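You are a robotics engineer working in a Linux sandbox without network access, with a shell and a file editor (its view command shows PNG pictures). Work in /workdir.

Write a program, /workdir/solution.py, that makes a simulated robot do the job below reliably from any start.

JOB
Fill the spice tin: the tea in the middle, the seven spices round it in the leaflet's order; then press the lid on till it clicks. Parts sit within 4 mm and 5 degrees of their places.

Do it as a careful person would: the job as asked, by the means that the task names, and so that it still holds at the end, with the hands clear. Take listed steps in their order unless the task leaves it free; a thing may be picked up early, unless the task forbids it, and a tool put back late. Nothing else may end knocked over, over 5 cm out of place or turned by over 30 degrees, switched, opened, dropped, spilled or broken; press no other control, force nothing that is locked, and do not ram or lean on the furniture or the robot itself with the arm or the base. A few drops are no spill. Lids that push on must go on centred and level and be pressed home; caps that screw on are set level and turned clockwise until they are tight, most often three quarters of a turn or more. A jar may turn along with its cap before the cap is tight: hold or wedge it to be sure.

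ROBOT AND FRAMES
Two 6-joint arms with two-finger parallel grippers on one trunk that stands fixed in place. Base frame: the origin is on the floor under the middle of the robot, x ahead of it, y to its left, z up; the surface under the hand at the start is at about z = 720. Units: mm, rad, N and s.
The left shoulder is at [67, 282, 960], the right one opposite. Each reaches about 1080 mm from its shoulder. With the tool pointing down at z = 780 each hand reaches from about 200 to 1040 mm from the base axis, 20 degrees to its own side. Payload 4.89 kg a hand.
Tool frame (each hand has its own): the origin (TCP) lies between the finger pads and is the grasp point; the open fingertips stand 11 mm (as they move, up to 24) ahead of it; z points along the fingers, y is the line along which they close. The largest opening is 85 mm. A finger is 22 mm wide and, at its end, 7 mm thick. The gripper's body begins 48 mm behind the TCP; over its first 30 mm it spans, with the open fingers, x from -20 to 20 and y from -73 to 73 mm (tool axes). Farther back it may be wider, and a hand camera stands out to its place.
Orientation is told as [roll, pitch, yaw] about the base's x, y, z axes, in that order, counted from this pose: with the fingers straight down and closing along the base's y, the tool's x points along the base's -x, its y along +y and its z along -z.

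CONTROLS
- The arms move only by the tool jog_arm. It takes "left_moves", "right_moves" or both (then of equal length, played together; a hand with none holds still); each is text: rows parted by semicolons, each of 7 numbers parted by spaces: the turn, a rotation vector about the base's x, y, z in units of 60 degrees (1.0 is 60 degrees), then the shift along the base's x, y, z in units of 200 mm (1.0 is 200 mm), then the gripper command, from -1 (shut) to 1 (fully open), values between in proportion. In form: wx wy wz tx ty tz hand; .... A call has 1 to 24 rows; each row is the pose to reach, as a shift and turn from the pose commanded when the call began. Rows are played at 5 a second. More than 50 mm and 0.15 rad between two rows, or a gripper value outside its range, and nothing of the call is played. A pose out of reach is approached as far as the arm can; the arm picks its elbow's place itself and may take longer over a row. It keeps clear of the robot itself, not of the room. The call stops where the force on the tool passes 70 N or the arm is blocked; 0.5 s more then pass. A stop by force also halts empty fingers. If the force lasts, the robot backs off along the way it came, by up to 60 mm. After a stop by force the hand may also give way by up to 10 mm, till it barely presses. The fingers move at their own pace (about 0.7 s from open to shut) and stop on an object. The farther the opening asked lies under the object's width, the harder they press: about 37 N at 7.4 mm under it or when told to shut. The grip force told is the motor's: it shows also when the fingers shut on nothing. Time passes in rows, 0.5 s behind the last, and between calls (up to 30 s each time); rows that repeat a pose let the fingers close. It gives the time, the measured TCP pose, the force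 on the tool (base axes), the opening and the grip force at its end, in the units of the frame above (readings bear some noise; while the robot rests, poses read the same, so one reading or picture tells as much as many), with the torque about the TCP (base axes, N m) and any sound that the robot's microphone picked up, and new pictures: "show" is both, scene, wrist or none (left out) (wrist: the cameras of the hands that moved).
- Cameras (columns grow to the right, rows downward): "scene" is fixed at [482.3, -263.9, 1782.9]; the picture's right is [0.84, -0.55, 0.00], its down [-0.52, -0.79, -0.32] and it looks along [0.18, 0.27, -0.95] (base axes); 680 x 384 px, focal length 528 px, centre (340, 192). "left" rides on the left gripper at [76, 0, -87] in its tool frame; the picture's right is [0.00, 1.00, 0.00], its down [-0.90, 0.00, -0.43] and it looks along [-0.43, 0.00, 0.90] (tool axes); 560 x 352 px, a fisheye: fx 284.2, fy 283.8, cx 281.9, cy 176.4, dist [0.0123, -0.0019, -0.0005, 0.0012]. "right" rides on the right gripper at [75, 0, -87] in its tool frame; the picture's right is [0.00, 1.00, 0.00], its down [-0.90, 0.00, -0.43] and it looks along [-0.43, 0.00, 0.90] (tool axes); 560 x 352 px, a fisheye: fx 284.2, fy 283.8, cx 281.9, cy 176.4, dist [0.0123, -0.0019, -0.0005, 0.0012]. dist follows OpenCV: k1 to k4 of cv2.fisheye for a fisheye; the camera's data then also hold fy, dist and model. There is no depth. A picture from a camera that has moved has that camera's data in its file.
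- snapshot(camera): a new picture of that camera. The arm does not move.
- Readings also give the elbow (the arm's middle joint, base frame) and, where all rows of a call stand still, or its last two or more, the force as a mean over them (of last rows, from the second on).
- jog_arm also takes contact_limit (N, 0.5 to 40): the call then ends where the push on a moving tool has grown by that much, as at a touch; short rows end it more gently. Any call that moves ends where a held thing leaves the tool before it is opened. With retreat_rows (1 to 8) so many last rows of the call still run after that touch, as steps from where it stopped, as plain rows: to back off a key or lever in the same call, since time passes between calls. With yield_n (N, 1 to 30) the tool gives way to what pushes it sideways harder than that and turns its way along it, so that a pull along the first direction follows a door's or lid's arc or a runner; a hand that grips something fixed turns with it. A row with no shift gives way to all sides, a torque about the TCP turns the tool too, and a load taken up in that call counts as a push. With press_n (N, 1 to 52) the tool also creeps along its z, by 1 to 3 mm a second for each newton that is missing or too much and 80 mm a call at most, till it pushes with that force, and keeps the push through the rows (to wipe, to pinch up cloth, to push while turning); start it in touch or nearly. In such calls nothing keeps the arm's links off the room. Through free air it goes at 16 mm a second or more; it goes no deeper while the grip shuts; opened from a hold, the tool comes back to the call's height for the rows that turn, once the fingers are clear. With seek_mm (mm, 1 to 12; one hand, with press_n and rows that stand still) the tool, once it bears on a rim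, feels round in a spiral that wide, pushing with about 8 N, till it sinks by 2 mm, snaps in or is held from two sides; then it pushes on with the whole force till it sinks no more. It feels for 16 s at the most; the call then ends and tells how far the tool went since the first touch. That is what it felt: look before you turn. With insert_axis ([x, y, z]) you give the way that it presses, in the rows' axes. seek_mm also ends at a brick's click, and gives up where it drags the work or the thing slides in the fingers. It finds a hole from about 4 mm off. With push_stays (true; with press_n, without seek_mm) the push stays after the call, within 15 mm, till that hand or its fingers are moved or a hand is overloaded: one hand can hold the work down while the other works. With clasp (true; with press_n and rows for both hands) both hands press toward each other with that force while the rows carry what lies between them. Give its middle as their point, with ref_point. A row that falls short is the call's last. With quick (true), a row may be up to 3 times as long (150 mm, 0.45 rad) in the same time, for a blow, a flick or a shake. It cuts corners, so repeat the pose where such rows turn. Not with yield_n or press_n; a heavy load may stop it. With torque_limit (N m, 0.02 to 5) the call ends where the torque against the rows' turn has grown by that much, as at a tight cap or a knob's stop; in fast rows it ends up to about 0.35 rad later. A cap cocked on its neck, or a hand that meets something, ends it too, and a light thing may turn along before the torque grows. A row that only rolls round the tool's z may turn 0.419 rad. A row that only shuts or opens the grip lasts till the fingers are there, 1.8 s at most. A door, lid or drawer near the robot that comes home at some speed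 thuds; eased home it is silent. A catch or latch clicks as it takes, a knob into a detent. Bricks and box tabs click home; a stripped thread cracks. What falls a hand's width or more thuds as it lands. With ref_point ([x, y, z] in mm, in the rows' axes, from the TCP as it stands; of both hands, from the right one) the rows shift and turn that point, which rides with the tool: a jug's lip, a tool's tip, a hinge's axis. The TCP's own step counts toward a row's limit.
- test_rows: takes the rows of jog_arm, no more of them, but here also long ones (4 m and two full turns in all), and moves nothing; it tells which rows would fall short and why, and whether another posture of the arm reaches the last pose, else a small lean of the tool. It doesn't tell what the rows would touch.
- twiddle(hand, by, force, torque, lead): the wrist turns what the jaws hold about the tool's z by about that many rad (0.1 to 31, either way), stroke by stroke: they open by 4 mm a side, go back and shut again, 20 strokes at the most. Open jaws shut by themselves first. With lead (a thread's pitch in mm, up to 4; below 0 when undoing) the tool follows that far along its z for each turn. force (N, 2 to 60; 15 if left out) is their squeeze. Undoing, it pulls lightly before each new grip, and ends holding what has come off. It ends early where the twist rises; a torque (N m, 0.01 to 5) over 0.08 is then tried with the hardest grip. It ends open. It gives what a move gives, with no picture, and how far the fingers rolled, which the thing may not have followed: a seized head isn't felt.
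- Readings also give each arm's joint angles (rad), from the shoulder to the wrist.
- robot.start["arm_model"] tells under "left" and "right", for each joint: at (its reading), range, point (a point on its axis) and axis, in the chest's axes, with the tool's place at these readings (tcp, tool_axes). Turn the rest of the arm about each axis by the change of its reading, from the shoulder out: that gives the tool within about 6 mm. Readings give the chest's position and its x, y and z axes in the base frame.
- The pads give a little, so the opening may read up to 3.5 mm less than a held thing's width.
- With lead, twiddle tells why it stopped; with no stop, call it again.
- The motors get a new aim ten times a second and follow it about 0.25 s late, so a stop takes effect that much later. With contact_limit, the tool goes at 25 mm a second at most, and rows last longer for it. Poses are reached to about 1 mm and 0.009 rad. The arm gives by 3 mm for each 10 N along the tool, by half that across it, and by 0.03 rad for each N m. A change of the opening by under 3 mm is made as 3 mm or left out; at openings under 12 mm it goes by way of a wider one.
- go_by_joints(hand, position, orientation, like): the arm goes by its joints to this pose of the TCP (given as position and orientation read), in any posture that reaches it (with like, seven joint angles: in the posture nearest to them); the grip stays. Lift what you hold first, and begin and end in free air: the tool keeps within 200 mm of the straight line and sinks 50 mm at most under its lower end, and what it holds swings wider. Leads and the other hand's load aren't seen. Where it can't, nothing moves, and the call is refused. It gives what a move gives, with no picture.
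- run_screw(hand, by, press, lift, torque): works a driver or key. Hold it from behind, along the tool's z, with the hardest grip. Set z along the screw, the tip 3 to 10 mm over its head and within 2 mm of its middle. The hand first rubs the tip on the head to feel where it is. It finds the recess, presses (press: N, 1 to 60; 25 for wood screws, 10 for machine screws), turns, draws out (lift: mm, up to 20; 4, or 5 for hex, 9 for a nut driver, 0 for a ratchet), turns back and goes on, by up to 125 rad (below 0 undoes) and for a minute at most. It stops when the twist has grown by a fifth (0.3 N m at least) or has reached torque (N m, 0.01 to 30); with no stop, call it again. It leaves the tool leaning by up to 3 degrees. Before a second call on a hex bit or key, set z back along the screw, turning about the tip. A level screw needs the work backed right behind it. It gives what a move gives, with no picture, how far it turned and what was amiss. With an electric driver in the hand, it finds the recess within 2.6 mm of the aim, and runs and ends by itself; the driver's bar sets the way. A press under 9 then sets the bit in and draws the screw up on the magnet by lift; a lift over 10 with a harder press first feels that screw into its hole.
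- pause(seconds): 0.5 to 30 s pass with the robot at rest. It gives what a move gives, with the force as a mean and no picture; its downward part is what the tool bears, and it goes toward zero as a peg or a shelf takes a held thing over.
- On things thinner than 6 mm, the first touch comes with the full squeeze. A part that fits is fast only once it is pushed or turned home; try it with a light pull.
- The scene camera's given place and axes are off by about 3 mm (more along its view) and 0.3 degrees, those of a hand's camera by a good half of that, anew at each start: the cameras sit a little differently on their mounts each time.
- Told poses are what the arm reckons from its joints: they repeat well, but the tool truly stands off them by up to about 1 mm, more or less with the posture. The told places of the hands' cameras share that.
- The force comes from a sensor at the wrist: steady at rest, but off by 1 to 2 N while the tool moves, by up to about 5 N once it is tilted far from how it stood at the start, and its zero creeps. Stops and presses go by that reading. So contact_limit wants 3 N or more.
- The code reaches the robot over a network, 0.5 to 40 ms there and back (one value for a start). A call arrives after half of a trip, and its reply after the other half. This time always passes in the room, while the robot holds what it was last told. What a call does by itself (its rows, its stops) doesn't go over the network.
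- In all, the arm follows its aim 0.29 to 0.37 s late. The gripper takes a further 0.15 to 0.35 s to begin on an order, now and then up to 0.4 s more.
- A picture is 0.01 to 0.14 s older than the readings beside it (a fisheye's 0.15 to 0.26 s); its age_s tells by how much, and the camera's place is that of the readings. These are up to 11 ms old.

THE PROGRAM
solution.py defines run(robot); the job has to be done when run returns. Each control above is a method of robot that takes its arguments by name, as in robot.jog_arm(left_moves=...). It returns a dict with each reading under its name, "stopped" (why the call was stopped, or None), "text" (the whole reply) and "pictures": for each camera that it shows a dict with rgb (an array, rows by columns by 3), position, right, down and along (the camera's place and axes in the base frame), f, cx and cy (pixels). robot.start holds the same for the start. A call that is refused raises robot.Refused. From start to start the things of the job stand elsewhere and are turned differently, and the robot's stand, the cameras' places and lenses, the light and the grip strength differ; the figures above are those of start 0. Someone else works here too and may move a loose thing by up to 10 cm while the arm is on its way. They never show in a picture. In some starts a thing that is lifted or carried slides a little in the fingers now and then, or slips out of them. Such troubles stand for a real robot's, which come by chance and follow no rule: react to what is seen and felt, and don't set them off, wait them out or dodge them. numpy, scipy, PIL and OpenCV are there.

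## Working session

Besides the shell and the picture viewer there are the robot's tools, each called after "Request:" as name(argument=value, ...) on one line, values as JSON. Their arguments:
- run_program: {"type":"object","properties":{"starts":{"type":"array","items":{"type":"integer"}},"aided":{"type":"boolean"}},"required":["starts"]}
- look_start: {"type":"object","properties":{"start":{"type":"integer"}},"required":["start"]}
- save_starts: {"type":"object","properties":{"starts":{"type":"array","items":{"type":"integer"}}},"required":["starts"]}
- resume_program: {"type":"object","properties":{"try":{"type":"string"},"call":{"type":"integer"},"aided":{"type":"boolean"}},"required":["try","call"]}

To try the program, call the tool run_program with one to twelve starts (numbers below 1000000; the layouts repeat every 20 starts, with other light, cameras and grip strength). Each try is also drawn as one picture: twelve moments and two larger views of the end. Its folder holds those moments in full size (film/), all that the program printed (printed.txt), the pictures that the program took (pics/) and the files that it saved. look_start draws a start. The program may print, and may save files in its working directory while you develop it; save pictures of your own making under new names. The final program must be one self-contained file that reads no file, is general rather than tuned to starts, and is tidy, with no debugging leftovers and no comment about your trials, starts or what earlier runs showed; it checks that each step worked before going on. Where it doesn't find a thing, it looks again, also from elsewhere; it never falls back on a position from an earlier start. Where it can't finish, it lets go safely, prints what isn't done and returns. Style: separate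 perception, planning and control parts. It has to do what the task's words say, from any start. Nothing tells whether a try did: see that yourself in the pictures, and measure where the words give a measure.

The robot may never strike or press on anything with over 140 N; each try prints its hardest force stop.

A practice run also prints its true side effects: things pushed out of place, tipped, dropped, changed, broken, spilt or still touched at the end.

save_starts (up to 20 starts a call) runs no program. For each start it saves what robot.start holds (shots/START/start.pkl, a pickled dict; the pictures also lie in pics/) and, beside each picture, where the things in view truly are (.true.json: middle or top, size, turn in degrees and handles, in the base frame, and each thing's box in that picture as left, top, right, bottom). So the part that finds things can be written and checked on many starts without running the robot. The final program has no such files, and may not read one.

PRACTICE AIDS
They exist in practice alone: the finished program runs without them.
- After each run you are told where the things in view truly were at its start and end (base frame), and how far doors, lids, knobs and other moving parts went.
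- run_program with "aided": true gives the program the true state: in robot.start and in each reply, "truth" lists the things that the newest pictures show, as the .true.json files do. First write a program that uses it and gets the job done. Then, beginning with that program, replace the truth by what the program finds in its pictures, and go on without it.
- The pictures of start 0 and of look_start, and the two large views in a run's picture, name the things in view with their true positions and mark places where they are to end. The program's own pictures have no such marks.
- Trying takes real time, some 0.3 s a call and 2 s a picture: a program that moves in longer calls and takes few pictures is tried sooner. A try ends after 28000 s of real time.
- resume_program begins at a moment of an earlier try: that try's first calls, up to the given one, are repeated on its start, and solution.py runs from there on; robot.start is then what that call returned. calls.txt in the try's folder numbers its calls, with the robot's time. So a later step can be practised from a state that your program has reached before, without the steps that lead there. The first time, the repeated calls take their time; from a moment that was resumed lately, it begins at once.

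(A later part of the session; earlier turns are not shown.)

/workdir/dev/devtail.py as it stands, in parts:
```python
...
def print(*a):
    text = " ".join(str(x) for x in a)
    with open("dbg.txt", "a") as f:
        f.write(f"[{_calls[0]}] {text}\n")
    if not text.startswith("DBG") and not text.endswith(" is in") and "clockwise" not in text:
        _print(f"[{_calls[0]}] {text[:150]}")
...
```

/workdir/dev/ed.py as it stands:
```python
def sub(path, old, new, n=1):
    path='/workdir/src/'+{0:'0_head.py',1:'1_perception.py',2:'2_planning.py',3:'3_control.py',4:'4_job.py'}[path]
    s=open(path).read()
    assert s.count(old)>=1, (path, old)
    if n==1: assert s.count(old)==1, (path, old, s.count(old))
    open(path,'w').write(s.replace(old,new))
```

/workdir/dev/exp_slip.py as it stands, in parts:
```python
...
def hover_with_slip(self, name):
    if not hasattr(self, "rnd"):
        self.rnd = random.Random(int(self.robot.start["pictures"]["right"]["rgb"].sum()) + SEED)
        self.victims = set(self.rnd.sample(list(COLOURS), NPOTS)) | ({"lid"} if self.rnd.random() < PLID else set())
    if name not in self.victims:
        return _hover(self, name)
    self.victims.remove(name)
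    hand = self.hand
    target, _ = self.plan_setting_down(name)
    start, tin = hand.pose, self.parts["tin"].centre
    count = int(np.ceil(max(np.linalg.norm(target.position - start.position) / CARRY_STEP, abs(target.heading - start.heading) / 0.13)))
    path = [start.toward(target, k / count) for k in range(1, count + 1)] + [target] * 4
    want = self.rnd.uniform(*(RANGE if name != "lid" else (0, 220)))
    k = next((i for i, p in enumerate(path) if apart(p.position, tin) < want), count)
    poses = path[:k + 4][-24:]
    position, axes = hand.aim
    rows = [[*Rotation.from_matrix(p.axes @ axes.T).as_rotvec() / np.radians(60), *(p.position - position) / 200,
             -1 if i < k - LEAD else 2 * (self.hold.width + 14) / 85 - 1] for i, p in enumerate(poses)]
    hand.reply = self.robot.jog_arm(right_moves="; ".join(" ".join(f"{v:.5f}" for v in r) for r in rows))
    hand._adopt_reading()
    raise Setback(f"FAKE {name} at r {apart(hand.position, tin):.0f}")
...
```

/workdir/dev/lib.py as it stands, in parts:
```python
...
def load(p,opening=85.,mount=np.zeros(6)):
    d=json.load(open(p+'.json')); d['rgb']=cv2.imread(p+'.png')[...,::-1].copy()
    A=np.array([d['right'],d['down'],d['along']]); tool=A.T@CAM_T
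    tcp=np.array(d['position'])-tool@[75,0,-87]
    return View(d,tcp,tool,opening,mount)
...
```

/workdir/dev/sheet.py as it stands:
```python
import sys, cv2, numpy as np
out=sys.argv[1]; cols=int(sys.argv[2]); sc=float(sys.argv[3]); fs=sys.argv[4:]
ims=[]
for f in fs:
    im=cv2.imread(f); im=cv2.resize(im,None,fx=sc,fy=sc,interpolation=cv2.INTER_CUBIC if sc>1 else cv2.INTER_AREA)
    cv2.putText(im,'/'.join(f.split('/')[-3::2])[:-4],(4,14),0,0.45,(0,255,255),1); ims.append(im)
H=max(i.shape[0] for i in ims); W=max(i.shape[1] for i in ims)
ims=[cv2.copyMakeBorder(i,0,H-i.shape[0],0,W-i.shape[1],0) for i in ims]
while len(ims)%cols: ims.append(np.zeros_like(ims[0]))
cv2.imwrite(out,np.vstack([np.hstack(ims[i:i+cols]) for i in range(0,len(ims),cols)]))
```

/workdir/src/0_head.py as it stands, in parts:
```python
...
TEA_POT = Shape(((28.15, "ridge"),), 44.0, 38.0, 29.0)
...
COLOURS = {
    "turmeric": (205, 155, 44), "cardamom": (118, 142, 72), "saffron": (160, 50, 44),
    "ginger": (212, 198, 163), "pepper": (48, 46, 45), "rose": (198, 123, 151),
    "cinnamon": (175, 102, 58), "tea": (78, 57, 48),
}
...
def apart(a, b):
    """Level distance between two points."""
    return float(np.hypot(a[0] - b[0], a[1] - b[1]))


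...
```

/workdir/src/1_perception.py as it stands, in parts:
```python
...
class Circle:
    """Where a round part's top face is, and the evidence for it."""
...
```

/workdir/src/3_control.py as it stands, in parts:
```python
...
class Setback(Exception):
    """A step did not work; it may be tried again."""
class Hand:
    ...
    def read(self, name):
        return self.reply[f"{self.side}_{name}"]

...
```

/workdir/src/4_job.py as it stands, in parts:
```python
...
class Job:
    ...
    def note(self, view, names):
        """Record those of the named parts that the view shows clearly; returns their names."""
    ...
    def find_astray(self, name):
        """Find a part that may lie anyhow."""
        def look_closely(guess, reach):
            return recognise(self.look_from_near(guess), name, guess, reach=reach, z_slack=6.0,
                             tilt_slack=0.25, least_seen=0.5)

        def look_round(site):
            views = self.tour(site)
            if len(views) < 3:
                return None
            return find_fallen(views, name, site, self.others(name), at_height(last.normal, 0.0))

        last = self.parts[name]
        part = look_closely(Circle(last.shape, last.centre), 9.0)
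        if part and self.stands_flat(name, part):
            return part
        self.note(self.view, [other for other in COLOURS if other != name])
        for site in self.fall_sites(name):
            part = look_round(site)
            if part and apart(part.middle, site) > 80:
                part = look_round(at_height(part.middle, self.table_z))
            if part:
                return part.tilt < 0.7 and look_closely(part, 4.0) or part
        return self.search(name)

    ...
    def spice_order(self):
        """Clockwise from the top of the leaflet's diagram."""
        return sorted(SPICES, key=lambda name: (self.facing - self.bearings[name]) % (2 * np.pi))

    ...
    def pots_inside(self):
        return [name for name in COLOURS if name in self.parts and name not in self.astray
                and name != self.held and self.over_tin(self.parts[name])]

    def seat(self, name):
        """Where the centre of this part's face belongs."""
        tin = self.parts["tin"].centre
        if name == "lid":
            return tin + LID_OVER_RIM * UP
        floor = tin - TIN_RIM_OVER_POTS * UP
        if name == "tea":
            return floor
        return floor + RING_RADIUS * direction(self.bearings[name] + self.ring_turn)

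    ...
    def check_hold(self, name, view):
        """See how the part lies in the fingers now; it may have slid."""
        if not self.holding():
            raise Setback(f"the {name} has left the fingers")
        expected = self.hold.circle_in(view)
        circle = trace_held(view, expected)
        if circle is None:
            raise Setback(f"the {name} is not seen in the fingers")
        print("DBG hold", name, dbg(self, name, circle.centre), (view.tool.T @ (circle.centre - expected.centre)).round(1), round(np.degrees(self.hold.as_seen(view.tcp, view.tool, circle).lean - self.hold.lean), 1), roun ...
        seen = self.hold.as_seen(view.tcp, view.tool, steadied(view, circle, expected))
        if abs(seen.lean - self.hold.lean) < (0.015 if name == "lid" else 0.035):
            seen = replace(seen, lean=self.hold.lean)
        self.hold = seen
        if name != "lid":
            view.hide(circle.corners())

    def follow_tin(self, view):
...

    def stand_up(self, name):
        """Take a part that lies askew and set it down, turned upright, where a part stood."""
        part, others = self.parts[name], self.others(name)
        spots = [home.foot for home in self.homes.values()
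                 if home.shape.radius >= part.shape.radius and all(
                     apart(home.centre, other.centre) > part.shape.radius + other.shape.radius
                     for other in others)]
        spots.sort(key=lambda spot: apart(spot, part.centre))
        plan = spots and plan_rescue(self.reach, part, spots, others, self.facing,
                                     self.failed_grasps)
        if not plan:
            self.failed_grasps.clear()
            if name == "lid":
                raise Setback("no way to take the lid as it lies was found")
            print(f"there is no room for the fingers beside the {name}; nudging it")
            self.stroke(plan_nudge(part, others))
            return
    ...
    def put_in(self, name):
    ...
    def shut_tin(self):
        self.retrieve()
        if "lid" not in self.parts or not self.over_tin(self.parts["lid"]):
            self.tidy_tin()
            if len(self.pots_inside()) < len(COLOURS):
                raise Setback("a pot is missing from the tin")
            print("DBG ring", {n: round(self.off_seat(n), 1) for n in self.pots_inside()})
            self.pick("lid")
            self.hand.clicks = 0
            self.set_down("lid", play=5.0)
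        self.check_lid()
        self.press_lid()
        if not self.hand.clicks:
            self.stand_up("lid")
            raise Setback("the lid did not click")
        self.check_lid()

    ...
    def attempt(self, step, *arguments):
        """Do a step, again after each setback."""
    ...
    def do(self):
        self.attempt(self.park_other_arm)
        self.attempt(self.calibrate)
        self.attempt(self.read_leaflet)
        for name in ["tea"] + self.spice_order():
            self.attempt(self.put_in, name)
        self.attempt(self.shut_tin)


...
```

```bash
cd /workdir; cat > /tmp/e.py <<'E'
exec(open('/workdir/dev/ed.py').read())
sub(4,'''    def stand_up(self, name):
        """Take a part that lies askew and set it down, turned upright, where a part stood."""
        part, others = self.parts[name], self.others(name)
        spots = [home.foot for home in self.homes.values()
                 if home.shape.radius >= part.shape.radius and all(
                     apart(home.centre, other.centre) > part.shape.radius + other.shape.radius
                     for other in others)]
        spots.sort(key=lambda spot: apart(spot, part.centre))
''','''    def free_spots(self, name):
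        """Where a part can be stood, the nearest first: where one stood, or in the empty tin."""
        part = self.parts[name]
        spots = [home.foot for home in self.homes.values()
                 if home.shape.radius >= part.shape.radius and all(
                     apart(home.centre, other.centre) > part.shape.radius + other.shape.radius
                     for other in self.others(name))]
        if name == "tea" and not self.pots_inside():
            spots.append(Circle(TEA_POT, self.seat(name)).foot)
        return sorted(spots, key=lambda spot: apart(spot, part.centre))

    def stand_up(self, name):
        """Take a part that lies askew and set it down, turned upright, on a free spot."""
        part, others, spots = self.parts[name], self.others(name), self.free_spots(name)
''')
sub(4,'''        self.note(self.view, [other for other in COLOURS if other != name])
''','''        self.note(self.view, [other for other in ["tin", *COLOURS] if other != name])
''')
sub(4,'''    def seat(self, name):''','''    def pots_missing(self):
        return [name for name in ["tea"] + self.spice_order() if name not in self.pots_inside()]

    def seat(self, name):''')
sub(4,'''            if len(self.pots_inside()) < len(COLOURS):
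                raise Setback("a pot is missing from the tin")
''','''            for name in self.pots_missing():
                self.put_in(name)
''')
sub(4,'''        for name in ["tea"] + self.spice_order():
            self.attempt(self.put_in, name)
''','''        for _ in range(2 * len(COLOURS)):
            if self.pots_missing():
                self.attempt(self.put_in, self.pots_missing()[0])
''')
E
python3 /tmp/e.py; sed -n 320,372p src/1_perception.py
```

```text
def level_grid(middle, cell, half):
    steps = cell * np.arange(-half, half + 1)
    return middle + np.stack(np.broadcast_arrays(steps[None], steps[:, None], 0.0), -1)


def edge_grain(view, points, spread=1.0):
    """The picture's edges on a level grid, as complex numbers at twice their normals' angle.

    Each is measured against the edges within `spread` cells, so faint ones count as well.
    """
    colours, free = view.sample(points)
    sight = view.origin - points
    free &= np.linalg.norm(sight, axis=-1) < 2.0 * sight[..., 2]
    image = cv2.GaussianBlur(np.sqrt(colours), (0, 0), 0.8)
    dx, dy = (cv2.Sobel(image, cv2.CV_32F, *order, scale=1 / 8) for order in ((1, 0), (0, 1)))
    slope = dx + 1j * dy
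    doubled, power = (slope ** 2).sum(-1), (np.abs(slope) ** 2).sum(-1)
    return free * doubled / (cv2.GaussianBlur(power, (0, 0), spread) + 0.03), free


def round_spots(view, shape, z):
    """Scores and centres, at height z, round which the picture's edges run as the shape's do."""
    cell = max(1.0, 1.2 * view.pixel_size(at_height(view.origin, z)))
    points = level_grid(at_height(view.tcp, z), cell, 280)
    grain, free = edge_grain(view, points)
    size = int(shape.radius / cell) + 5
    around = np.arange(-size, size + 1)[None] + 1j * np.arange(-size, size + 1)[:, None]
    ring = sum(np.exp(-0.5 * ((np.abs(around) - radius / cell) / 1.3) ** 2)
               for radius, _ in shape.edges)
    ring /= ring.sum()
    score = fftconvolve(grain, ring * np.exp(-2j * np.angle(around)), "same").real
    score /= np.maximum(fftconvolve(free.astype(float), ring, "same"), 0.7)
    peaks = (score == maximum_filter(score, size)) & (score > SPOT_FLOOR)
    return list(zip(score[peaks], points[peaks]))


def sightings(view, names, table_z):
    """Rough places where the named parts may stand: (score, name, centre), the best first."""
    found = []
    for shape in {SHAPES[name] for name in names}:
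        for score, centre in round_spots(view, shape, table_z + shape.top):
            colour = inside_colour(view, Circle(shape, centre))
            found += [(score, name, centre) for name in names
                      if SHAPES[name] is shape and has_colour_of(colour, name)]
    return sorted(found, key=lambda sighting: -sighting[0])


def recognise(view, name, guess, **slacks):
    """The named part's outline near the guess, if it is there and has the right colour."""
    circle = trace(view, guess, **slacks)
    return circle if circle and has_colour_of(circle.colour, name) else None
```

```bash
cd /workdir; cat > /tmp/e.py <<'E'
exec(open('/workdir/dev/ed.py').read())
sub(4,'''        self.note(self.view, [other for other in ["tin", *COLOURS] if other != name])
''','''        if name != "lid":
            self.note(self.view, [other for other in ["tin", *COLOURS] if other != name])
''')
E
python3 /tmp/e.py; printf 'SEED, NPOTS, PLID, RANGE, LEAD = 0, 3, 0.3, (30, 150), 0\n' > dev/cfg.py; dev/build.sh "dev/exp_slip.py dev/cfg.py"; cat dev/build.sh dev/devtail.py dev/log.sh
```

```text
1944 solution.py
#!/bin/bash
cd /workdir
if [ "$1" = clean ]; then
  cat src/[0-9]_*.py | grep -v 'print("DBG' | grep -v '# DBG' > solution.py
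else
  cat src/[0-9]_*.py dev/devtail.py $1 > solution.py
fi
python -m pyflakes solution.py 2>/dev/null; python -c "import ast;ast.parse(open('solution.py').read())"
wc -l solution.py


_print = print
_calls = [0]
def print(*a):
    text = " ".join(str(x) for x in a)
    with open("dbg.txt", "a") as f:
        f.write(f"[{_calls[0]}] {text}\n")
    if not text.startswith("DBG") and not text.endswith(" is in") and "clockwise" not in text:
        _print(f"[{_calls[0]}] {text[:150]}")
_play0 = Hand._play
def _play1(self, poses, options):
    _calls[0] += 1
    return _play0(self, poses, options)
Hand._play = _play1

_run = run
def run(robot):
    import traceback
    try:
        _run(robot)
    except Exception as e:
        with open("dbg.txt", "a") as f:
            f.write(traceback.format_exc())
        _print("CRASH", repr(e)[:150])
#!/bin/bash
# dev/log.sh run starts...
r=$1; shift
for s in "$@"; do echo == $s; grep "fallen\|mouth\|found\|rescue\|setback\|lost\|stop\|missed\|slid\|nudg\|ring\|Error\|File" /workdir/runs/${r}_start$s/dbg.txt | sed 's/DBG //' | cut -c1-135; done
```

Request:
resume_program(try="028_start27", call=1, aided=true)

```text
start 27: the program ran to its end; ended at 48 s after 19 calls; force stops 0; side effects: chai tea is still touched; picture: runs/029_start27/film.png
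truly, at the start (base frame, mm): spice tin middle [850.0, -37.0, 743.0], turned -121.0 degrees; turmeric pot middle [653.0, 227.0, 745.0], turned -44.0 degrees; cardamom pot middle [751.0, 133.0, 745.0], turned 6.0 degrees; saffron pot middle [671.0, 99.0, 745.0], turned 56.0 degrees; ginger pot middle [573.0, 193.0, 745.0], turned 106.0 degrees; pepper pot middle [622.0, 146.0, 745.0], turned 156.0 degrees; rose petal pot middle [605.0, 274.0, 745.0], turned -154.0 degrees; cinnamon pot middle [702.0, 180.0, 745.0], turned -104.0 degrees; tea leaf pot middle [999.0, -174.0, 745.0], turned -61.0 degrees; window lid middle [1088.0, -285.0, 744.0], turned -51.0 degrees; mug middle [765.0, 386.0, 844.0], turned -69.0 degrees; mug middle [819.0, 430.0, 844.0], turned -83.0 degrees; paper napkin middle [691.0, 477.0, 812.0], its own corners [[594.0, 476.0, 837.0], [688.0, 378.0, 834.0], [794.0, 484.0, 808.0], [698.0, 580.0, 808.0]], 100% lying open; paper napkin middle [690.0, 477.0, 810.0], its own corners [[594.0, 476.0, 835.0], [688.0, 379.0, 832.0], [794.0, 485.0, 807.0], [697.0, 581.0, 807.0]], 98% lying open; paper napkin middle [691.0, 477.0, 809.0], its own corners [[594.0, 476.0, 833.0], [688.0, 378.0, 831.0], [794.0, 485.0, 806.0], [698.0, 581.0, 806.0]], 100% lying open; paper napkin middle [690.0, 477.0, 808.0], its own corners [[593.0, 476.0, 832.0], [688.0, 378.0, 829.0], [794.0, 485.0, 805.0], [697.0, 581.0, 805.0]], 97% lying open
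truly, at the end (base frame, mm): spice tin middle [850.0, -37.0, 743.0], turned -121.0 degrees; turmeric pot middle [653.0, 227.0, 745.0], turned -44.0 degrees; cardamom pot middle [751.0, 133.0, 745.0], turned 6.0 degrees; saffron pot middle [671.0, 99.0, 745.0], turned 56.0 degrees; ginger pot middle [573.0, 193.0, 745.0], turned 106.0 degrees; pepper pot middle [622.0, 146.0, 745.0], turned 156.0 degrees; rose petal pot middle [605.0, 274.0, 745.0], turned -154.0 degrees; cinnamon pot middle [702.0, 180.0, 745.0], turned -104.0 degrees; tea leaf pot middle [999.0, -174.0, 801.0], turned -61.0 degrees; window lid middle [1088.0, -285.0, 744.0], turned -51.0 degrees; lid tray middle [1062.0, -252.0, 729.0], turned -51.0 degrees; saucer middle [1223.0, -127.0, 729.0], turned -45.0 degrees; teaspoon middle [1301.0, -57.0, 727.0], turned 138.0 degrees; saucer middle [1340.0, -244.0, 729.0], turned -45.0 degrees; teaspoon middle [1329.0, -28.0, 727.0], turned 131.0 degrees; spice tin leaflet middle [1082.0, 192.0, 853.0], turned -48.0 degrees
CRASH KeyError('right')
```

```bash
cd /workdir; sed -i 's/self.victims = set(self.rnd.sample(list(COLOURS), NPOTS))/self.victims = set(ALWAYS) | set(self.rnd.sample(list(COLOURS), NPOTS))/' dev/exp_slip.py; printf 'ALWAYS=["tea"]\nSEED, NPOTS, PLID, RANGE, LEAD = 1, 1, 0.2, (60, 190), 1\n' > dev/cfg.py; dev/build.sh "dev/exp_slip.py dev/cfg.py"
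```

```text
1945 solution.py
```

Request:
run_program(starts=[27,47,41,31,34,39], aided=true)

```text
start 27: the program ran to its end; ended at 460 s after 211 calls; force stops 0; side effects: none; picture: runs/030_start27/film.png
truly, at the start (base frame, mm): spice tin middle [850.0, -37.0, 743.0], turned -121.0 degrees; turmeric pot middle [653.0, 227.0, 745.0], turned -44.0 degrees; cardamom pot middle [751.0, 133.0, 745.0], turned 6.0 degrees; saffron pot middle [671.0, 99.0, 745.0], turned 56.0 degrees; ginger pot middle [573.0, 193.0, 745.0], turned 106.0 degrees; pepper pot middle [622.0, 146.0, 745.0], turned 156.0 degrees; rose petal pot middle [605.0, 274.0, 745.0], turned -154.0 degrees; cinnamon pot middle [702.0, 180.0, 745.0], turned -104.0 degrees; tea leaf pot middle [999.0, -174.0, 745.0], turned -61.0 degrees; window lid middle [1088.0, -285.0, 744.0], turned -51.0 degrees; mug middle [765.0, 386.0, 844.0], turned -69.0 degrees; mug middle [819.0, 430.0, 844.0], turned -83.0 degrees; paper napkin middle [691.0, 477.0, 812.0], its own corners [[594.0, 476.0, 837.0], [688.0, 378.0, 834.0], [794.0, 484.0, 808.0], [698.0, 580.0, 808.0]], 100% lying open; paper napkin middle [690.0, 477.0, 810.0], its own corners [[594.0, 476.0, 835.0], [688.0, 379.0, 832.0], [794.0, 485.0, 807.0], [697.0, 581.0, 807.0]], 98% lying open; paper napkin middle [691.0, 477.0, 809.0], its own corners [[594.0, 476.0, 833.0], [688.0, 378.0, 831.0], [794.0, 485.0, 806.0], [698.0, 581.0, 806.0]], 100% lying open; paper napkin middle [690.0, 477.0, 808.0], its own corners [[593.0, 476.0, 832.0], [688.0, 378.0, 829.0], [794.0, 485.0, 805.0], [697.0, 581.0, 805.0]], 97% lying open
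truly, at the end (base frame, mm): spice tin middle [851.0, -37.0, 743.0], turned -121.0 degrees; turmeric pot middle [809.0, -75.0, 743.0], turned -2.0 degrees; cardamom pot middle [854.0, -93.0, 743.0], turned 51.0 degrees; saffron pot middle [896.0, -69.0, 743.0], turned -19.0 degrees; ginger pot middle [905.0, -21.0, 743.0], turned 80.0 degrees; pepper pot middle [873.0, 15.0, 743.0], turned 174.0 degrees; rose petal pot middle [823.0, 12.0, 743.0], turned -78.0 degrees; cinnamon pot middle [795.0, -28.0, 743.0], turned -145.0 degrees; tea leaf pot middle [851.0, -38.0, 743.0], turned -42.0 degrees; window lid middle [851.0, -37.0, 776.0], turned -26.0 degrees; spice tin leaflet middle [1082.0, 192.0, 853.0], turned -48.0 degrees; spice tray middle [650.0, 175.0, 729.0], turned -44.0 degrees; lid tray middle [1062.0, -252.0, 729.0], turned -51.0 degrees
[19] setback: FAKE tea at r 100
[30] the tea lies askew; standing it up
[110] setback: the arm was stopped (stopped in row 4 (right hand): the held thing left the tool)
[144] setback: the fingers missed the rose
[209] done: the tin is filled and its lid has clicked home

start 47: the program ran to its end; ended at 490 s after 220 calls; force stops 0; side effects: none; picture: runs/030_start47/film.png
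truly, at the start (base frame, mm): spice tin middle [850.0, -37.0, 743.0], turned -121.0 degrees; turmeric pot middle [653.0, 227.0, 745.0], turned -44.0 degrees; cardamom pot middle [751.0, 133.0, 745.0], turned 6.0 degrees; saffron pot middle [671.0, 99.0, 745.0], turned 56.0 degrees; ginger pot middle [573.0, 193.0, 745.0], turned 106.0 degrees; pepper pot middle [622.0, 146.0, 745.0], turned 156.0 degrees; rose petal pot middle [605.0, 274.0, 745.0], turned -154.0 degrees; cinnamon pot middle [702.0, 180.0, 745.0], turned -104.0 degrees; tea leaf pot middle [999.0, -174.0, 745.0], turned -61.0 degrees; window lid middle [1088.0, -285.0, 744.0], turned -51.0 degrees; mug middle [765.0, 386.0, 844.0], turned -69.0 degrees; paper napkin middle [691.0, 477.0, 812.0], its own corners [[594.0, 476.0, 837.0], [688.0, 378.0, 834.0], [794.0, 484.0, 808.0], [698.0, 580.0, 808.0]], 100% lying open; paper napkin middle [690.0, 477.0, 810.0], its own corners [[594.0, 476.0, 835.0], [688.0, 379.0, 832.0], [794.0, 485.0, 807.0], [697.0, 581.0, 807.0]], 98% lying open; paper napkin middle [691.0, 477.0, 809.0], its own corners [[594.0, 476.0, 833.0], [688.0, 378.0, 831.0], [794.0, 485.0, 806.0], [698.0, 581.0, 806.0]], 100% lying open; paper napkin middle [690.0, 477.0, 808.0], its own corners [[593.0, 476.0, 832.0], [688.0, 378.0, 829.0], [794.0, 485.0, 805.0], [697.0, 581.0, 805.0]], 97% lying open; mug middle [819.0, 430.0, 844.0], turned -83.0 degrees
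truly, at the end (base frame, mm): spice tin middle [850.0, -37.0, 743.0], turned -121.0 degrees; turmeric pot middle [809.0, -75.0, 743.0], turned -40.0 degrees; cardamom pot middle [854.0, -94.0, 743.0], turned 46.0 degrees; saffron pot middle [897.0, -70.0, 743.0], turned -15.0 degrees; ginger pot middle [905.0, -21.0, 743.0], turned 86.0 degrees; pepper pot middle [874.0, 15.0, 743.0], turned 179.0 degrees; rose petal pot middle [824.0, 13.0, 743.0], turned -83.0 degrees; cinnamon pot middle [795.0, -27.0, 743.0], turned 172.0 degrees; tea leaf pot middle [851.0, -39.0, 743.0], turned -86.0 degrees; window lid middle [851.0, -37.0, 776.0], turned -26.0 degrees; spice tin leaflet middle [1082.0, 192.0, 853.0], turned -48.0 degrees; spice tray middle [650.0, 175.0, 729.0], turned -44.0 degrees; lid tray middle [1062.0, -252.0, 729.0], turned -51.0 degrees
[20] setback: FAKE tea at r 5
[34] the tea lies askew; standing it up
[60] the tea lies askew; standing it up
[129] setback: FAKE cinnamon at r 56
[141] the cinnamon lies askew; standing it up
[217] done: the tin is filled and its lid has clicked home

start 41: the program ran to its end; ended at 572 s after 279 calls; force stops 0; side effects: none; picture: runs/030_start41/film.png
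truly, at the start (base frame, mm): spice tin middle [844.0, 41.0, 743.0], turned -142.0 degrees; turmeric pot middle [608.0, 260.0, 745.0], turned -47.0 degrees; cardamom pot middle [700.0, 160.0, 745.0], turned 3.0 degrees; saffron pot middle [618.0, 131.0, 745.0], turned 53.0 degrees; ginger pot middle [526.0, 231.0, 745.0], turned 103.0 degrees; pepper pot middle [572.0, 181.0, 745.0], turned 153.0 degrees; rose petal pot middle [562.0, 310.0, 745.0], turned -157.0 degrees; cinnamon pot middle [654.0, 210.0, 745.0], turned -107.0 degrees; tea leaf pot middle [954.0, -134.0, 745.0], turned -63.0 degrees; window lid middle [1039.0, -247.0, 744.0], turned -53.0 degrees; mug middle [729.0, 422.0, 844.0], turned -69.0 degrees; paper napkin middle [655.0, 512.0, 812.0], its own corners [[559.0, 511.0, 837.0], [653.0, 414.0, 834.0], [759.0, 520.0, 808.0], [663.0, 616.0, 808.0]], 100% lying open; paper napkin middle [655.0, 513.0, 810.0], its own corners [[558.0, 512.0, 835.0], [653.0, 414.0, 832.0], [758.0, 520.0, 807.0], [662.0, 616.0, 807.0]], 98% lying open; paper napkin middle [655.0, 512.0, 809.0], its own corners [[558.0, 511.0, 833.0], [653.0, 413.0, 831.0], [759.0, 520.0, 806.0], [663.0, 616.0, 806.0]], 100% lying open; paper napkin middle [655.0, 512.0, 808.0], its own corners [[558.0, 511.0, 832.0], [652.0, 414.0, 829.0], [758.0, 521.0, 805.0], [662.0, 616.0, 805.0]], 97% lying open; mug middle [783.0, 465.0, 844.0], turned -83.0 degrees
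truly, at the end (base frame, mm): spice tin middle [845.0, 42.0, 743.0], turned -142.0 degrees; turmeric pot middle [804.0, 2.0, 743.0], turned -48.0 degrees; cardamom pot middle [851.0, -15.0, 743.0], turned 44.0 degrees; saffron pot middle [892.0, 10.0, 743.0], turned -1.0 degrees; ginger pot middle [898.0, 60.0, 743.0], turned 83.0 degrees; pepper pot middle [864.0, 95.0, 743.0], turned -145.0 degrees; rose petal pot middle [815.0, 90.0, 743.0], turned -102.0 degrees; cinnamon pot middle [788.0, 48.0, 743.0], turned -154.0 degrees; tea leaf pot middle [844.0, 41.0, 743.0], turned -90.0 degrees; window lid middle [844.0, 41.0, 776.0], turned -38.0 degrees; spice tin leaflet middle [1021.0, 202.0, 853.0], turned -45.0 degrees; spice tray middle [601.0, 208.0, 729.0], turned -47.0 degrees; lid tray middle [1014.0, -214.0, 729.0], turned -53.0 degrees
[20] setback: FAKE tea at r 53
[27] the tea lies askew; standing it up
[50] the tea lies askew; standing it up
[73] the tea lies askew; standing it up
[91] the tea lies askew; standing it up
[101] setback: the arm was stopped (stopped in row 5 (right hand): the held thing left the tool)
[113] the tea lies askew; standing it up
[138] the tea is 18 mm off its place; sliding it there
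[144] the tea is 4 mm off its place; sliding it there
[228] setback: FAKE pepper at r 52
[276] done: the tin is filled and its lid has clicked home

start 31: the program ran to its end; ended at 574 s after 248 calls; force stops 0; side effects: none; picture: runs/030_start31/film.png
truly, at the start (base frame, mm): spice tin middle [840.0, 32.0, 743.0], turned -24.0 degrees; turmeric pot middle [583.0, 239.0, 745.0], turned -45.0 degrees; cardamom pot middle [679.0, 143.0, 745.0], turned 5.0 degrees; saffron pot middle [599.0, 111.0, 745.0], turned 55.0 degrees; ginger pot middle [503.0, 207.0, 745.0], turned 105.0 degrees; pepper pot middle [551.0, 159.0, 745.0], turned 155.0 degrees; rose petal pot middle [535.0, 288.0, 745.0], turned -155.0 degrees; cinnamon pot middle [631.0, 191.0, 745.0], turned -105.0 degrees; tea leaf pot middle [931.0, -129.0, 745.0], turned -52.0 degrees; window lid middle [1037.0, -224.0, 744.0], turned -42.0 degrees; mug middle [729.0, 422.0, 844.0], turned -69.0 degrees; mug middle [783.0, 465.0, 844.0], turned -83.0 degrees; paper napkin middle [655.0, 512.0, 812.0], its own corners [[559.0, 511.0, 837.0], [653.0, 414.0, 834.0], [759.0, 520.0, 808.0], [663.0, 616.0, 808.0]], 100% lying open; paper napkin middle [655.0, 513.0, 810.0], its own corners [[558.0, 512.0, 835.0], [653.0, 414.0, 832.0], [758.0, 520.0, 807.0], [662.0, 616.0, 807.0]], 98% lying open; paper napkin middle [655.0, 512.0, 808.0], its own corners [[558.0, 511.0, 832.0], [652.0, 414.0, 829.0], [758.0, 521.0, 805.0], [662.0, 616.0, 805.0]], 97% lying open; tea cup middle [842.0, 533.0, 836.0], turned -52.0 degrees
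truly, at the end (base frame, mm): spice tin middle [840.0, 32.0, 743.0], turned -24.0 degrees; turmeric pot middle [798.0, -6.0, 743.0], turned -38.0 degrees; cardamom pot middle [843.0, -24.0, 743.0], turned 49.0 degrees; saffron pot middle [886.0, 1.0, 743.0], turned -19.0 degrees; ginger pot middle [894.0, 48.0, 743.0], turned 85.0 degrees; pepper pot middle [861.0, 85.0, 743.0], turned -38.0 degrees; rose petal pot middle [812.0, 81.0, 743.0], turned -84.0 degrees; cinnamon pot middle [783.0, 41.0, 743.0], turned -153.0 degrees; tea leaf pot middle [840.0, 32.0, 743.0], turned -35.0 degrees; window lid middle [840.0, 32.0, 776.0], turned -27.0 degrees; spice tin leaflet middle [1021.0, 201.0, 853.0], turned -48.0 degrees; spice tray middle [579.0, 187.0, 729.0], turned -45.0 degrees; lid tray middle [1006.0, -196.0, 729.0], turned -42.0 degrees
[20] setback: FAKE tea at r 27
[31] the tea lies askew; standing it up
[100] setback: the arm was stopped (stopped in row 4 (right hand): the held thing left the tool)
[146] setback: the arm was stopped (stopped in row 4 (right hand): the held thing left the tool)
[156] setback: FAKE pepper at r 56
[163] the pepper lies askew; standing it up
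[163] there is no room for the fingers beside the pepper; nudging it
[165] setback: nothing was felt under the fingertips
[191] the pepper lies askew; standing it up
[245] done: the tin is filled and its lid has clicked home

start 34: the program ran to its end; ended at 673 s after 275 calls; force stops 0; side effects: none; picture: runs/030_start34/film.png
truly, at the start (base frame, mm): spice tin middle [858.0, -20.0, 743.0], turned -45.0 degrees; turmeric pot middle [597.0, 212.0, 745.0], turned -58.0 degrees; cardamom pot middle [669.0, 96.0, 745.0], turned -8.0 degrees; saffron pot middle [583.0, 83.0, 745.0], turned 42.0 degrees; ginger pot middle [511.0, 199.0, 745.0], turned 92.0 degrees; pepper pot middle [547.0, 141.0, 745.0], turned 142.0 degrees; rose petal pot middle [561.0, 270.0, 745.0], turned -168.0 degrees; cinnamon pot middle [633.0, 154.0, 745.0], turned -118.0 degrees; tea leaf pot middle [931.0, -190.0, 745.0], turned -62.0 degrees; window lid middle [1020.0, -301.0, 744.0], turned -52.0 degrees; mug middle [694.0, 387.0, 844.0], turned -69.0 degrees; mug middle [748.0, 430.0, 844.0], turned -83.0 degrees; tea cup middle [807.0, 498.0, 836.0], turned -52.0 degrees; paper napkin middle [620.0, 477.0, 812.0], its own corners [[523.0, 476.0, 837.0], [618.0, 378.0, 834.0], [723.0, 485.0, 808.0], [627.0, 581.0, 808.0]], 100% lying open; paper napkin middle [619.0, 477.0, 810.0], its own corners [[523.0, 477.0, 835.0], [617.0, 379.0, 832.0], [723.0, 485.0, 807.0], [627.0, 581.0, 807.0]], 98% lying open; paper napkin middle [620.0, 477.0, 809.0], its own corners [[523.0, 476.0, 833.0], [617.0, 378.0, 831.0], [723.0, 485.0, 806.0], [627.0, 581.0, 806.0]], 100% lying open
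truly, at the end (base frame, mm): spice tin middle [858.0, -19.0, 743.0], turned -45.0 degrees; turmeric pot middle [817.0, -60.0, 743.0], turned -53.0 degrees; cardamom pot middle [864.0, -75.0, 743.0], turned 161.0 degrees; saffron pot middle [906.0, -49.0, 743.0], turned -27.0 degrees; ginger pot middle [911.0, 0.0, 743.0], turned 72.0 degrees; pepper pot middle [876.0, 34.0, 743.0], turned 165.0 degrees; rose petal pot middle [827.0, 28.0, 743.0], turned -97.0 degrees; cinnamon pot middle [801.0, -14.0, 743.0], turned -164.0 degrees; tea leaf pot middle [857.0, -20.0, 743.0], turned -33.0 degrees; window lid middle [857.0, -20.0, 776.0], turned -31.0 degrees; spice tin leaflet middle [992.0, 173.0, 853.0], turned -44.0 degrees; lid tray middle [994.0, -268.0, 729.0], turned -52.0 degrees; spice tray middle [581.0, 162.0, 729.0], turned -58.0 degrees
[21] setback: FAKE tea at r 0
[31] the tea lies askew; standing it up
[49] the tea is not where it was; looking for it
[62] the ginger is not where it was; looking for it
[63] setback: no way to take the ginger was found
[65] the ginger is not where it was; looking for it
[100] setback: FAKE cardamom at r 41
[118] the cardamom lies askew; standing it up
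[122] setback: the fingers met something on their way to the cardamom
[133] the cardamom lies askew; standing it up
[137] setback: the fingers met something on their way to the cardamom
[148] the cardamom lies askew; standing it up
[172] the cardamom lies askew; standing it up
[272] done: the tin is filled and its lid has clicked home

start 39: the program ran to its end; ended at 504 s after 220 calls; force stops 0; side effects: none; picture: runs/030_start39/film.png
truly, at the start (base frame, mm): spice tin middle [819.0, -71.0, 743.0], turned -38.0 degrees; turmeric pot middle [632.0, 179.0, 745.0], turned -50.0 degrees; cardamom pot middle [719.0, 75.0, 745.0], turned 0.0 degrees; saffron pot middle [636.0, 49.0, 745.0], turned 50.0 degrees; ginger pot middle [549.0, 154.0, 745.0], turned 100.0 degrees; pepper pot middle [593.0, 102.0, 745.0], turned 150.0 degrees; rose petal pot middle [588.0, 231.0, 745.0], turned -160.0 degrees; cinnamon pot middle [676.0, 127.0, 745.0], turned -110.0 degrees; tea leaf pot middle [939.0, -214.0, 745.0], turned -59.0 degrees; window lid middle [1032.0, -322.0, 744.0], turned -49.0 degrees; mug middle [729.0, 351.0, 844.0], turned -69.0 degrees; mug middle [783.0, 395.0, 844.0], turned -83.0 degrees; paper napkin middle [655.0, 441.0, 812.0], its own corners [[559.0, 441.0, 837.0], [653.0, 343.0, 834.0], [759.0, 449.0, 808.0], [663.0, 545.0, 808.0]], 100% lying open; paper napkin middle [655.0, 442.0, 810.0], its own corners [[558.0, 441.0, 835.0], [653.0, 343.0, 832.0], [758.0, 450.0, 807.0], [662.0, 546.0, 807.0]], 98% lying open; paper napkin middle [655.0, 441.0, 809.0], its own corners [[558.0, 440.0, 833.0], [653.0, 343.0, 831.0], [759.0, 449.0, 806.0], [663.0, 545.0, 806.0]], 100% lying open; paper napkin middle [655.0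, 442.0, 808.0], its own corners [[558.0, 440.0, 832.0], [652.0, 343.0, 829.0], [758.0, 450.0, 805.0], [662.0, 546.0, 805.0]], 97% lying open
truly, at the end (base frame, mm): spice tin middle [820.0, -71.0, 743.0], turned -38.0 degrees; turmeric pot middle [781.0, -112.0, 743.0], turned -53.0 degrees; cardamom pot middle [828.0, -128.0, 743.0], turned 58.0 degrees; saffron pot middle [868.0, -100.0, 743.0], turned -16.0 degrees; ginger pot middle [873.0, -51.0, 743.0], turned 75.0 degrees; pepper pot middle [838.0, -17.0, 743.0], turned 166.0 degrees; rose petal pot middle [789.0, -24.0, 743.0], turned -91.0 degrees; cinnamon pot middle [763.0, -66.0, 743.0], turned -147.0 degrees; tea leaf pot middle [820.0, -71.0, 743.0], turned 41.0 degrees; window lid middle [820.0, -71.0, 775.0], turned -24.0 degrees; spice tin leaflet middle [1018.0, 131.0, 853.0], turned -44.0 degrees; spice tray middle [623.0, 127.0, 729.0], turned -50.0 degrees; lid tray middle [1005.0, -290.0, 729.0], turned -49.0 degrees
[19] setback: FAKE tea at r 27
[36] the tea lies askew; standing it up
[94] setback: FAKE cardamom at r 20
[115] the cardamom lies askew; standing it up
[133] the cardamom is not where it was; looking for it
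[217] done: the tin is filled and its lid has clicked home
```

```bash
cd /workdir; dev/log.sh 030 41 31 34 39; grep -n "ginger" runs/030_start34/dbg.txt | head -12 | cut -c1-200
```

```text
== 41
[20] setback: FAKE tea at r 53
[27] fallen tea 0.86 [894.5 -47.3 748.5] 88 115
[27] mouth [-0.029, 0.0]
[27] found tea err[8.5,-15.5,-20.1] 92 False
[27] rescue tea tilt 92 head 123 lean -25 76.0 hold -117 land [842.  42. 772.] 135 -55
[50] fallen tea 0.92 [855.8  25.2 752.6] 89 125
[50] mouth [-0.004, -0.017]
[50] found tea err[11.8,-13.3,-19.6] 91 False
[50] rescue tea tilt 91 head 128 lean -20 76.0 hold -111 land [840.  46. 769.] 135 -55
[73] fallen tea 0.71 [822.9  65.8 741.9] 5 36
[73] mouth [-0.177, 0.0]
[73] found tea err[-1.3,-1.0,-39.1] 175 False
[73] rescue tea tilt 175 head 97 lean 25 76.0 hold -153 land [834.  53. 770.] 135 -44
[91] fallen tea 0.79 [834.   57.2 753.2] 89 135
[91] mouth [-0.024, 0.009]
[91] found tea err[13.5,-13.2,-19.0] 91 False
[91] rescue tea tilt 91 head 141 lean -5 76.0 hold -96 land [ 946. -122.  761.] 125 -55
[101] setback: the arm was stopped (stopped in row 5 (right hand): the held thing left the tool)
[113] fallen tea 0.8 [828.   61.7 752.6] 90 -38
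[113] mouth [0.009, -0.023]
[113] found tea err[15.8,-11.1,-19.3] 90 False
[113] rescue tea tilt 90 head 141 lean -5 76.0 hold -95 land [837.  49. 765.] 135 -55
[136] fallen tea 0.98 [830.7  54.6 741.3] 6 38
[136] mouth [0.044, 0.0]
[137] found tea err[0.4,0.0,1.3] 0 True
[138] the tea is 18 mm off its place; sliding it there
[144] the tea is 4 mm off its place; sliding it there
[228] setback: FAKE pepper at r 52
[235] fallen pepper 0.87 [771.4 124.4 735.6] 5 -27
[235] mouth [0.014, 0.0]
[238] fallen pepper 0.86 [772.6 123.1 741.9] 4 -160
[238] mouth [0.021, 0.0]
[239] found pepper err[-0.1,1.1,1.2] 0 True
[252] ring {'turmeric': 0.3, 'cardamom': 0.2, 'saffron': 0.7, 'ginger': 0.4, 'pepper': 0.3, 'rose': 0.5, 'cinnamon': 0.4, 'tea': 0.6}
== 31
[20] setback: FAKE tea at r 27
[27] fallen tea 0.98 [908.1 -88.9 755.1] 5 36
[27] mouth [0.043, 0.0]
[30] fallen tea 1.03 [907.2 -89.7 756. ] 5 38
[30] mouth [0.053, 0.0]
[31] found tea err[-0.3,0.8,-0.1] 0 False
[31] rescue tea tilt 0 head 21 lean 5 76.0 hold 5 land [ 930. -130.  772.] 42 5
[45] found tea err[-0.3,0.9,-0.4] 0 True
[100] setback: the arm was stopped (stopped in row 4 (right hand): the held thing left the tool)
[103] found turmeric err[-0.2,0.3,-0.0] 0 True
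[146] setback: the arm was stopped (stopped in row 4 (right hand): the held thing left the tool)
[149] found pepper err[0.0,0.8,-0.3] 0 True
[156] setback: FAKE pepper at r 56
[163] fallen pepper 0.68 [895.9  49.7 759.8] 43 11
[163] mouth [-0.005, 0.0]
[163] found pepper err[212.1,-92.6,-23.0] 137 False
[163] there is no room for the fingers beside the pepper; nudging it
[165] setback: nothing was felt under the fingertips
[171] fallen pepper 0.56 [894.1  41.7 766.7] 48 3
[179] fallen pepper 0.4 [832.8 -23.1 761.4] 48 75
[183] fallen pepper 0.5 [ 883.6 -167.3  776.3] 70 138
[191] fallen pepper 0.94 [670.  141.1 748.4] 89 135
[191] mouth [0.033, -0.007]
[191] found pepper err[-14.4,14.6,-20.4] 89 False
[191] rescue pepper tilt 89 head -46 lean 25 65.0 hold -64 land [674. 152. 767.] 122 -55
[208] found pepper err[0.0,0.9,-0.6] 0 True
[221] ring {'turmeric': 0.2, 'cardamom': 0.4, 'saffron': 1.1, 'ginger': 0.3, 'pepper': 0.5, 'rose': 0.1, 'cinnamon': 1.1, 'tea': 0.3}
== 34
[21] setback: FAKE tea at r 0
[28] fallen tea 0.89 [ 898.9 -123.7  754. ] 60 -66
[28] mouth [0.017, 0.0]
[31] fallen tea 0.91 [ 898.9 -123.9  752.9] 61 -67
[31] mouth [0.039, 0.0]
[31] found tea err[7.4,-15.2,-11.8] 61 False
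[31] rescue tea tilt 61 head 113 lean 10 76.0 hold -51 land [ 926. -183.  765.] 125 -51
[45] found tea err[0.4,-0.1,0.1] 0 True
[63] setback: no way to take the ginger was found
[100] setback: FAKE cardamom at r 41
[110] fallen cardamom 0.68 [702.1  34.8 736.9] 4 101
[110] mouth [-0.196, 0.0]
[118] fallen cardamom 0.95 [702.4  35.3 736.7] 4 52
[118] mouth [-0.591, 0.0]
[118] found cardamom err[-0.4,-1.8,-40.3] 176 False
[118] rescue cardamom tilt 176 head 50 lean 25 65.0 hold -151 land [592.  76. 759.] -35 -55
[122] stop [0.6 0.3 9.3] 65.2 [-0.5, 0.7, 2.7] [-0.21, 0.03, -0.03] stopped in row 10 (right hand): the force on the tool changed by as
[122] setback: the fingers met something on their way to the cardamom
[133] fallen cardamom 0.96 [702.4  35.6 736.6] 3 72
[133] mouth [-0.591, 0.0]
[133] found cardamom err[0.0,-1.4,-40.4] 177 False
[133] rescue cardamom tilt 177 head 70 lean 25 65.0 hold -152 land [592.  76. 760.] -35 -55
[137] stop [ 1.1 -0.3  7.1] 64.8 [0.1, 0.2, 1.7] [-0.13, 0.02, 0.02] stopped in row 10 (right hand): the force on the tool changed by a
[137] setback: the fingers met something on their way to the cardamom
[148] fallen cardamom 0.97 [702.5  35.5 736.7] 4 67
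[148] mouth [-0.586, 0.0]
[148] found cardamom err[0.0,-1.7,-40.3] 176 False
[148] rescue cardamom tilt 176 head 85 lean 25 65.0 hold -151 land [592.  76. 759.] -35 -55
[172] fallen cardamom 0.9 [581.2  81.6 748.4] 89 145
[172] mouth [0.069, -0.044]
[172] found cardamom err[-16.4,10.4,-20.3] 89 False
[172] rescue cardamom tilt 89 head -35 lean 25 65.0 hold -64 land [590.  77. 767.] -35 -55
[187] found cardamom err[-0.4,-1.0,-0.0] 0 True
[248] ring {'turmeric': 0.9, 'cardamom': 0.3, 'saffron': 0.4, 'ginger': 0.4, 'pepper': 0.5, 'rose': 0.2, 'cinnamon': 0.3, 'tea': 0.8}
== 39
[19] setback: FAKE tea at r 27
[31] fallen tea 0.64 [ 931.8 -188.2  751.2] 23 -47
[31] mouth [0.056, 0.0]
[35] fallen tea 0.83 [ 931.7 -189.1  750.1] 23 -40
[35] mouth [0.048, 0.0]
[36] found tea err[5.1,-4.1,-1.6] 20 False
[36] rescue tea tilt 20 head -50 lean 5 76.0 hold 25 land [ 936. -217.  770.] 46 25
[51] found tea err[-0.1,0.5,-0.5] 0 True
[94] setback: FAKE cardamom at r 20
[106] fallen cardamom 0.64 [744.5  16.2 749. ] 40 -46
[106] mouth [0.302, 0.0]
[115] fallen cardamom 0.75 [745.1  16.5 746.4] 42 -51
[115] mouth [0.315, 0.0]
[115] found cardamom err[9.1,-10.3,-6.4] 42 False
[115] rescue cardamom tilt 42 head 132 lean 0 65.0 hold -42 land [714.  82. 768.] 126 -42
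[129] found cardamom err[0.6,0.5,-0.6] 0 True
[193] ring {'turmeric': 0.4, 'cardamom': 0.8, 'saffron': 0.6, 'ginger': 0.1, 'pepper': 0.9, 'rose': 0.7, 'cinnamon': 0.9, 'tea': 0.3}
2:[14] the leaflet's order, clockwise: ginger, saffron, cardamom, turmeric, cinnamon, rose, pepper
20:[62] the ginger is not where it was; looking for it
21:[63] setback: no way to take the ginger was found
22:[65] the ginger is not where it was; looking for it
23:[71] DBG pick ginger err[0.1,-0.8,0.3] 0.9 0.9 [175. 171. 141.] head 45 lean 12.5 53.0
24:[77] DBG hold ginger err[0.4,-0.3,-0.4] [-0.4 -0.5  0.3] -0.2 -0.3 1.0 0.7 46.4
26:[79] DBG lower ginger sink 0.0 short -0.1 head 25 [ 0.2  0.3 -0.1]
27:[82] DBG seated ginger [0.46 0.04 0.  ] 1.0 err[-0.3,-0.2,0.3] tin err[0.4,-0.6,0.3]
28:[82] the ginger is in
94:[248] DBG ring {'turmeric': 0.9, 'cardamom': 0.3, 'saffron': 0.4, 'ginger': 0.4, 'pepper': 0.5, 'rose': 0.2, 'cinnamon': 0.3, 'tea': 0.8}
```

```bash
cd /workdir; sed -n 455,485p src/1_perception.py; sed -n 10,24p runs/030_start34/dbg.txt | cut -c1-170; ls runs/030_start34/pics | grep right.png | tr '\n' ' ' | cut -c1-900; wc -l runs/030_start34/calls.txt
```

```text
    return evidence


def find_fallen(views, name, site, others, hint):
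    """The pose of a part that lies anyhow near a site on the table; None if none fits.

    The hint is the way that a lying pot's mouth should point, as far as that is known.
    """
    shape, level = SHAPES[name], site + 35.0 * UP
    coarse = OutlineMatcher(views, level, blur=1.5, count=16)
    shifts = level_grid(np.zeros(3), 4.0, 35).reshape(-1, 3)
    pots = [other.middle for other in others if other.shape in (SPICE_POT, TEA_POT)]
    leads = []
    for part in resting_poses(shape, site):
        scores = coarse.scores(part, shifts)
        for middle in [] if shape is LID else pots:
            scores[np.linalg.norm(part.middle + shifts - middle, axis=1) < 30] = -1
        leads.append((scores.max(), replace(part, centre=part.centre + shifts[scores.argmax()])))
    leads.sort(key=lambda lead: -lead[0])
    fine = OutlineMatcher(views, level, blur=0.7, count=36)
    score, part = max((fine.refine(part) for _, part in leads[:8]), key=lambda fit: fit[0])
    print("DBG fallen", name, round(float(score), 2), part.middle.round(1), round(np.degrees(part.tilt)), round(np.degrees(bearing(part.normal))))
    if score < (LID_FIT_FLOOR if shape is LID else POT_FIT_FLOOR):
        return None
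    if shape is LID:
        return part
    ends = part, Circle(shape, part.foot, -part.normal)
    print("DBG mouth", [round(float(mouth_evidence(views, end, name)), 3) for end in ends])
    return max(ends, key=lambda end: mouth_evidence(views, end, name) + 0.04 * end.normal @ hint)


[31] the tea lies askew; standing it up
[31] DBG rescue tea tilt 61 head 113 lean 10 76.0 hold -51 land [ 926. -183.  765.] 125 -51
[45] DBG found tea err[0.4,-0.1,0.1] 0 True
[49] the tea is not where it was; looking for it
[51] DBG pick tea err[0.6,-0.4,0.3] 1.0 1.0 [57. 45. 41.] head 40 lean 12.5 76.0
[56] DBG hold tea err[0.3,0.0,-0.9] [-0.3 -0.6  1. ] -0.0 -0.3 0.98 0.67 57.6
[56] DBG tin [-0.1 -0.4  0. ] 1 [0. 0. 0.] err[0.2,-1.0,0.3]
[58] DBG lower tea sink 0.0 short -0.5 head 45 [ 0.1 -0.  -0.5]
[61] DBG seated tea [-0.34 -0.52  0.  ] 1.0 err[-0.1,-0.0,0.3] tin err[0.3,-0.5,0.3]
[61] the tea is in
[62] the ginger is not where it was; looking for it
[63] setback: no way to take the ginger was found
[65] the ginger is not where it was; looking for it
[71] DBG pick ginger err[0.1,-0.8,0.3] 0.9 0.9 [175. 171. 141.] head 45 lean 12.5 53.0
[77] DBG hold ginger err[0.4,-0.3,-0.4] [-0.4 -0.5  0.3] -0.2 -0.3 1.0 0.7 46.4
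000_right.png 004_right.png 006_right.png 007_right.png 009_right.png 010_right.png 012_right.png 016_right.png 018_right.png 019_right.png 020_right.png 022_right.png 023_right.png 034_right.png 036_right.png 038_right.png 039_right.png 041_right.png 043_right.png 044_right.png 064_right.png 065_right.png 066_right.png 068_right.png 069_right.png 070_right.png 071_right.png 078_right.png 084_right.png 085_right.png 086_right.png 088_right.png 089_right.png 091_right.png 093_right.png 094_right.png 095_right.png 096_right.png 104_right.png 109_right.png 111_right.png 112_right.png 118_right.png 124_right.png 125_right.png 126_right.png 135_right.png 139_right.png 140_right.png 141_right.png 142_right.png 144_right.png 146_right.png 148_right.png 149_right.png 150_right.png 151_right.png 152_right.png 153_right.png 161_right.png 164_right.png 165_right.png 167_right.png 168_right.png 169_
275 runs/030_start34/calls.txt
```

```bash
cd /workdir; cat > dev/pics.py <<'E'
import sys,json,glob
run,a,b=sys.argv[1],int(sys.argv[2]),int(sys.argv[3])
T={int(l.split()[0]):float(l.split()[1]) for l in open(run+'/calls.txt') if l.split()[0].isdigit()}
for f in sorted(glob.glob(run+'/pics/*_right.json')):
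    t=json.load(open(f)).get('time_s')
    k=min(T,key=lambda k:abs(T[k]-t))
    if a<=k<=b: print(f[:-5]+'.png'); print(k,f[-14:-11],file=sys.stderr,end='; ')
E
python3 dev/sheet.py /tmp/s.png 3 0.75 $(python3 dev/pics.py runs/030_start34 61 68)
```

```text
Traceback (most recent call last):
  File "/workdir/dev/pics.py", line 6, in <module>
    k=min(T,key=lambda k:abs(T[k]-t))
  File "/workdir/dev/pics.py", line 6, in <lambda>
    k=min(T,key=lambda k:abs(T[k]-t))
                             ~~~~^~
TypeError: unsupported operand type(s) for -: 'float' and 'NoneType'
Traceback (most recent call last):
  File "/workdir/dev/sheet.py", line 7, in <module>
    H=max(i.shape[0] for i in ims); W=max(i.shape[1] for i in ims)
ValueError: max() iterable argument is empty
```

View /tmp/s.png

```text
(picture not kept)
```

```bash
cd /workdir; P=runs/030_start34/pics; cat $P/084_right.json | head -c 600; python3 dev/sheet.py /tmp/s.png 3 0.75 $P/012_right.png $P/084_right.png $P/085_right.png $P/086_right.png $P/088_right.png $P/089_right.png $P/091_right.png $P/093_right.png $P/094_right.png
```

```text
{"position": [804.4, -73.7, 948.9], "right": [-0.7084, 0.7058, 0.0023], "down": [0.6385, 0.6393, 0.4285], "along": [0.301, 0.305, -0.9035], "f": 284.2, "cx": 281.9, "cy": 176.4, "fy": 283.8, "dist": [0.0123, -0.0019, -0.0005, 0.0012], "model": "fisheye", "age_s": 0.243}
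```

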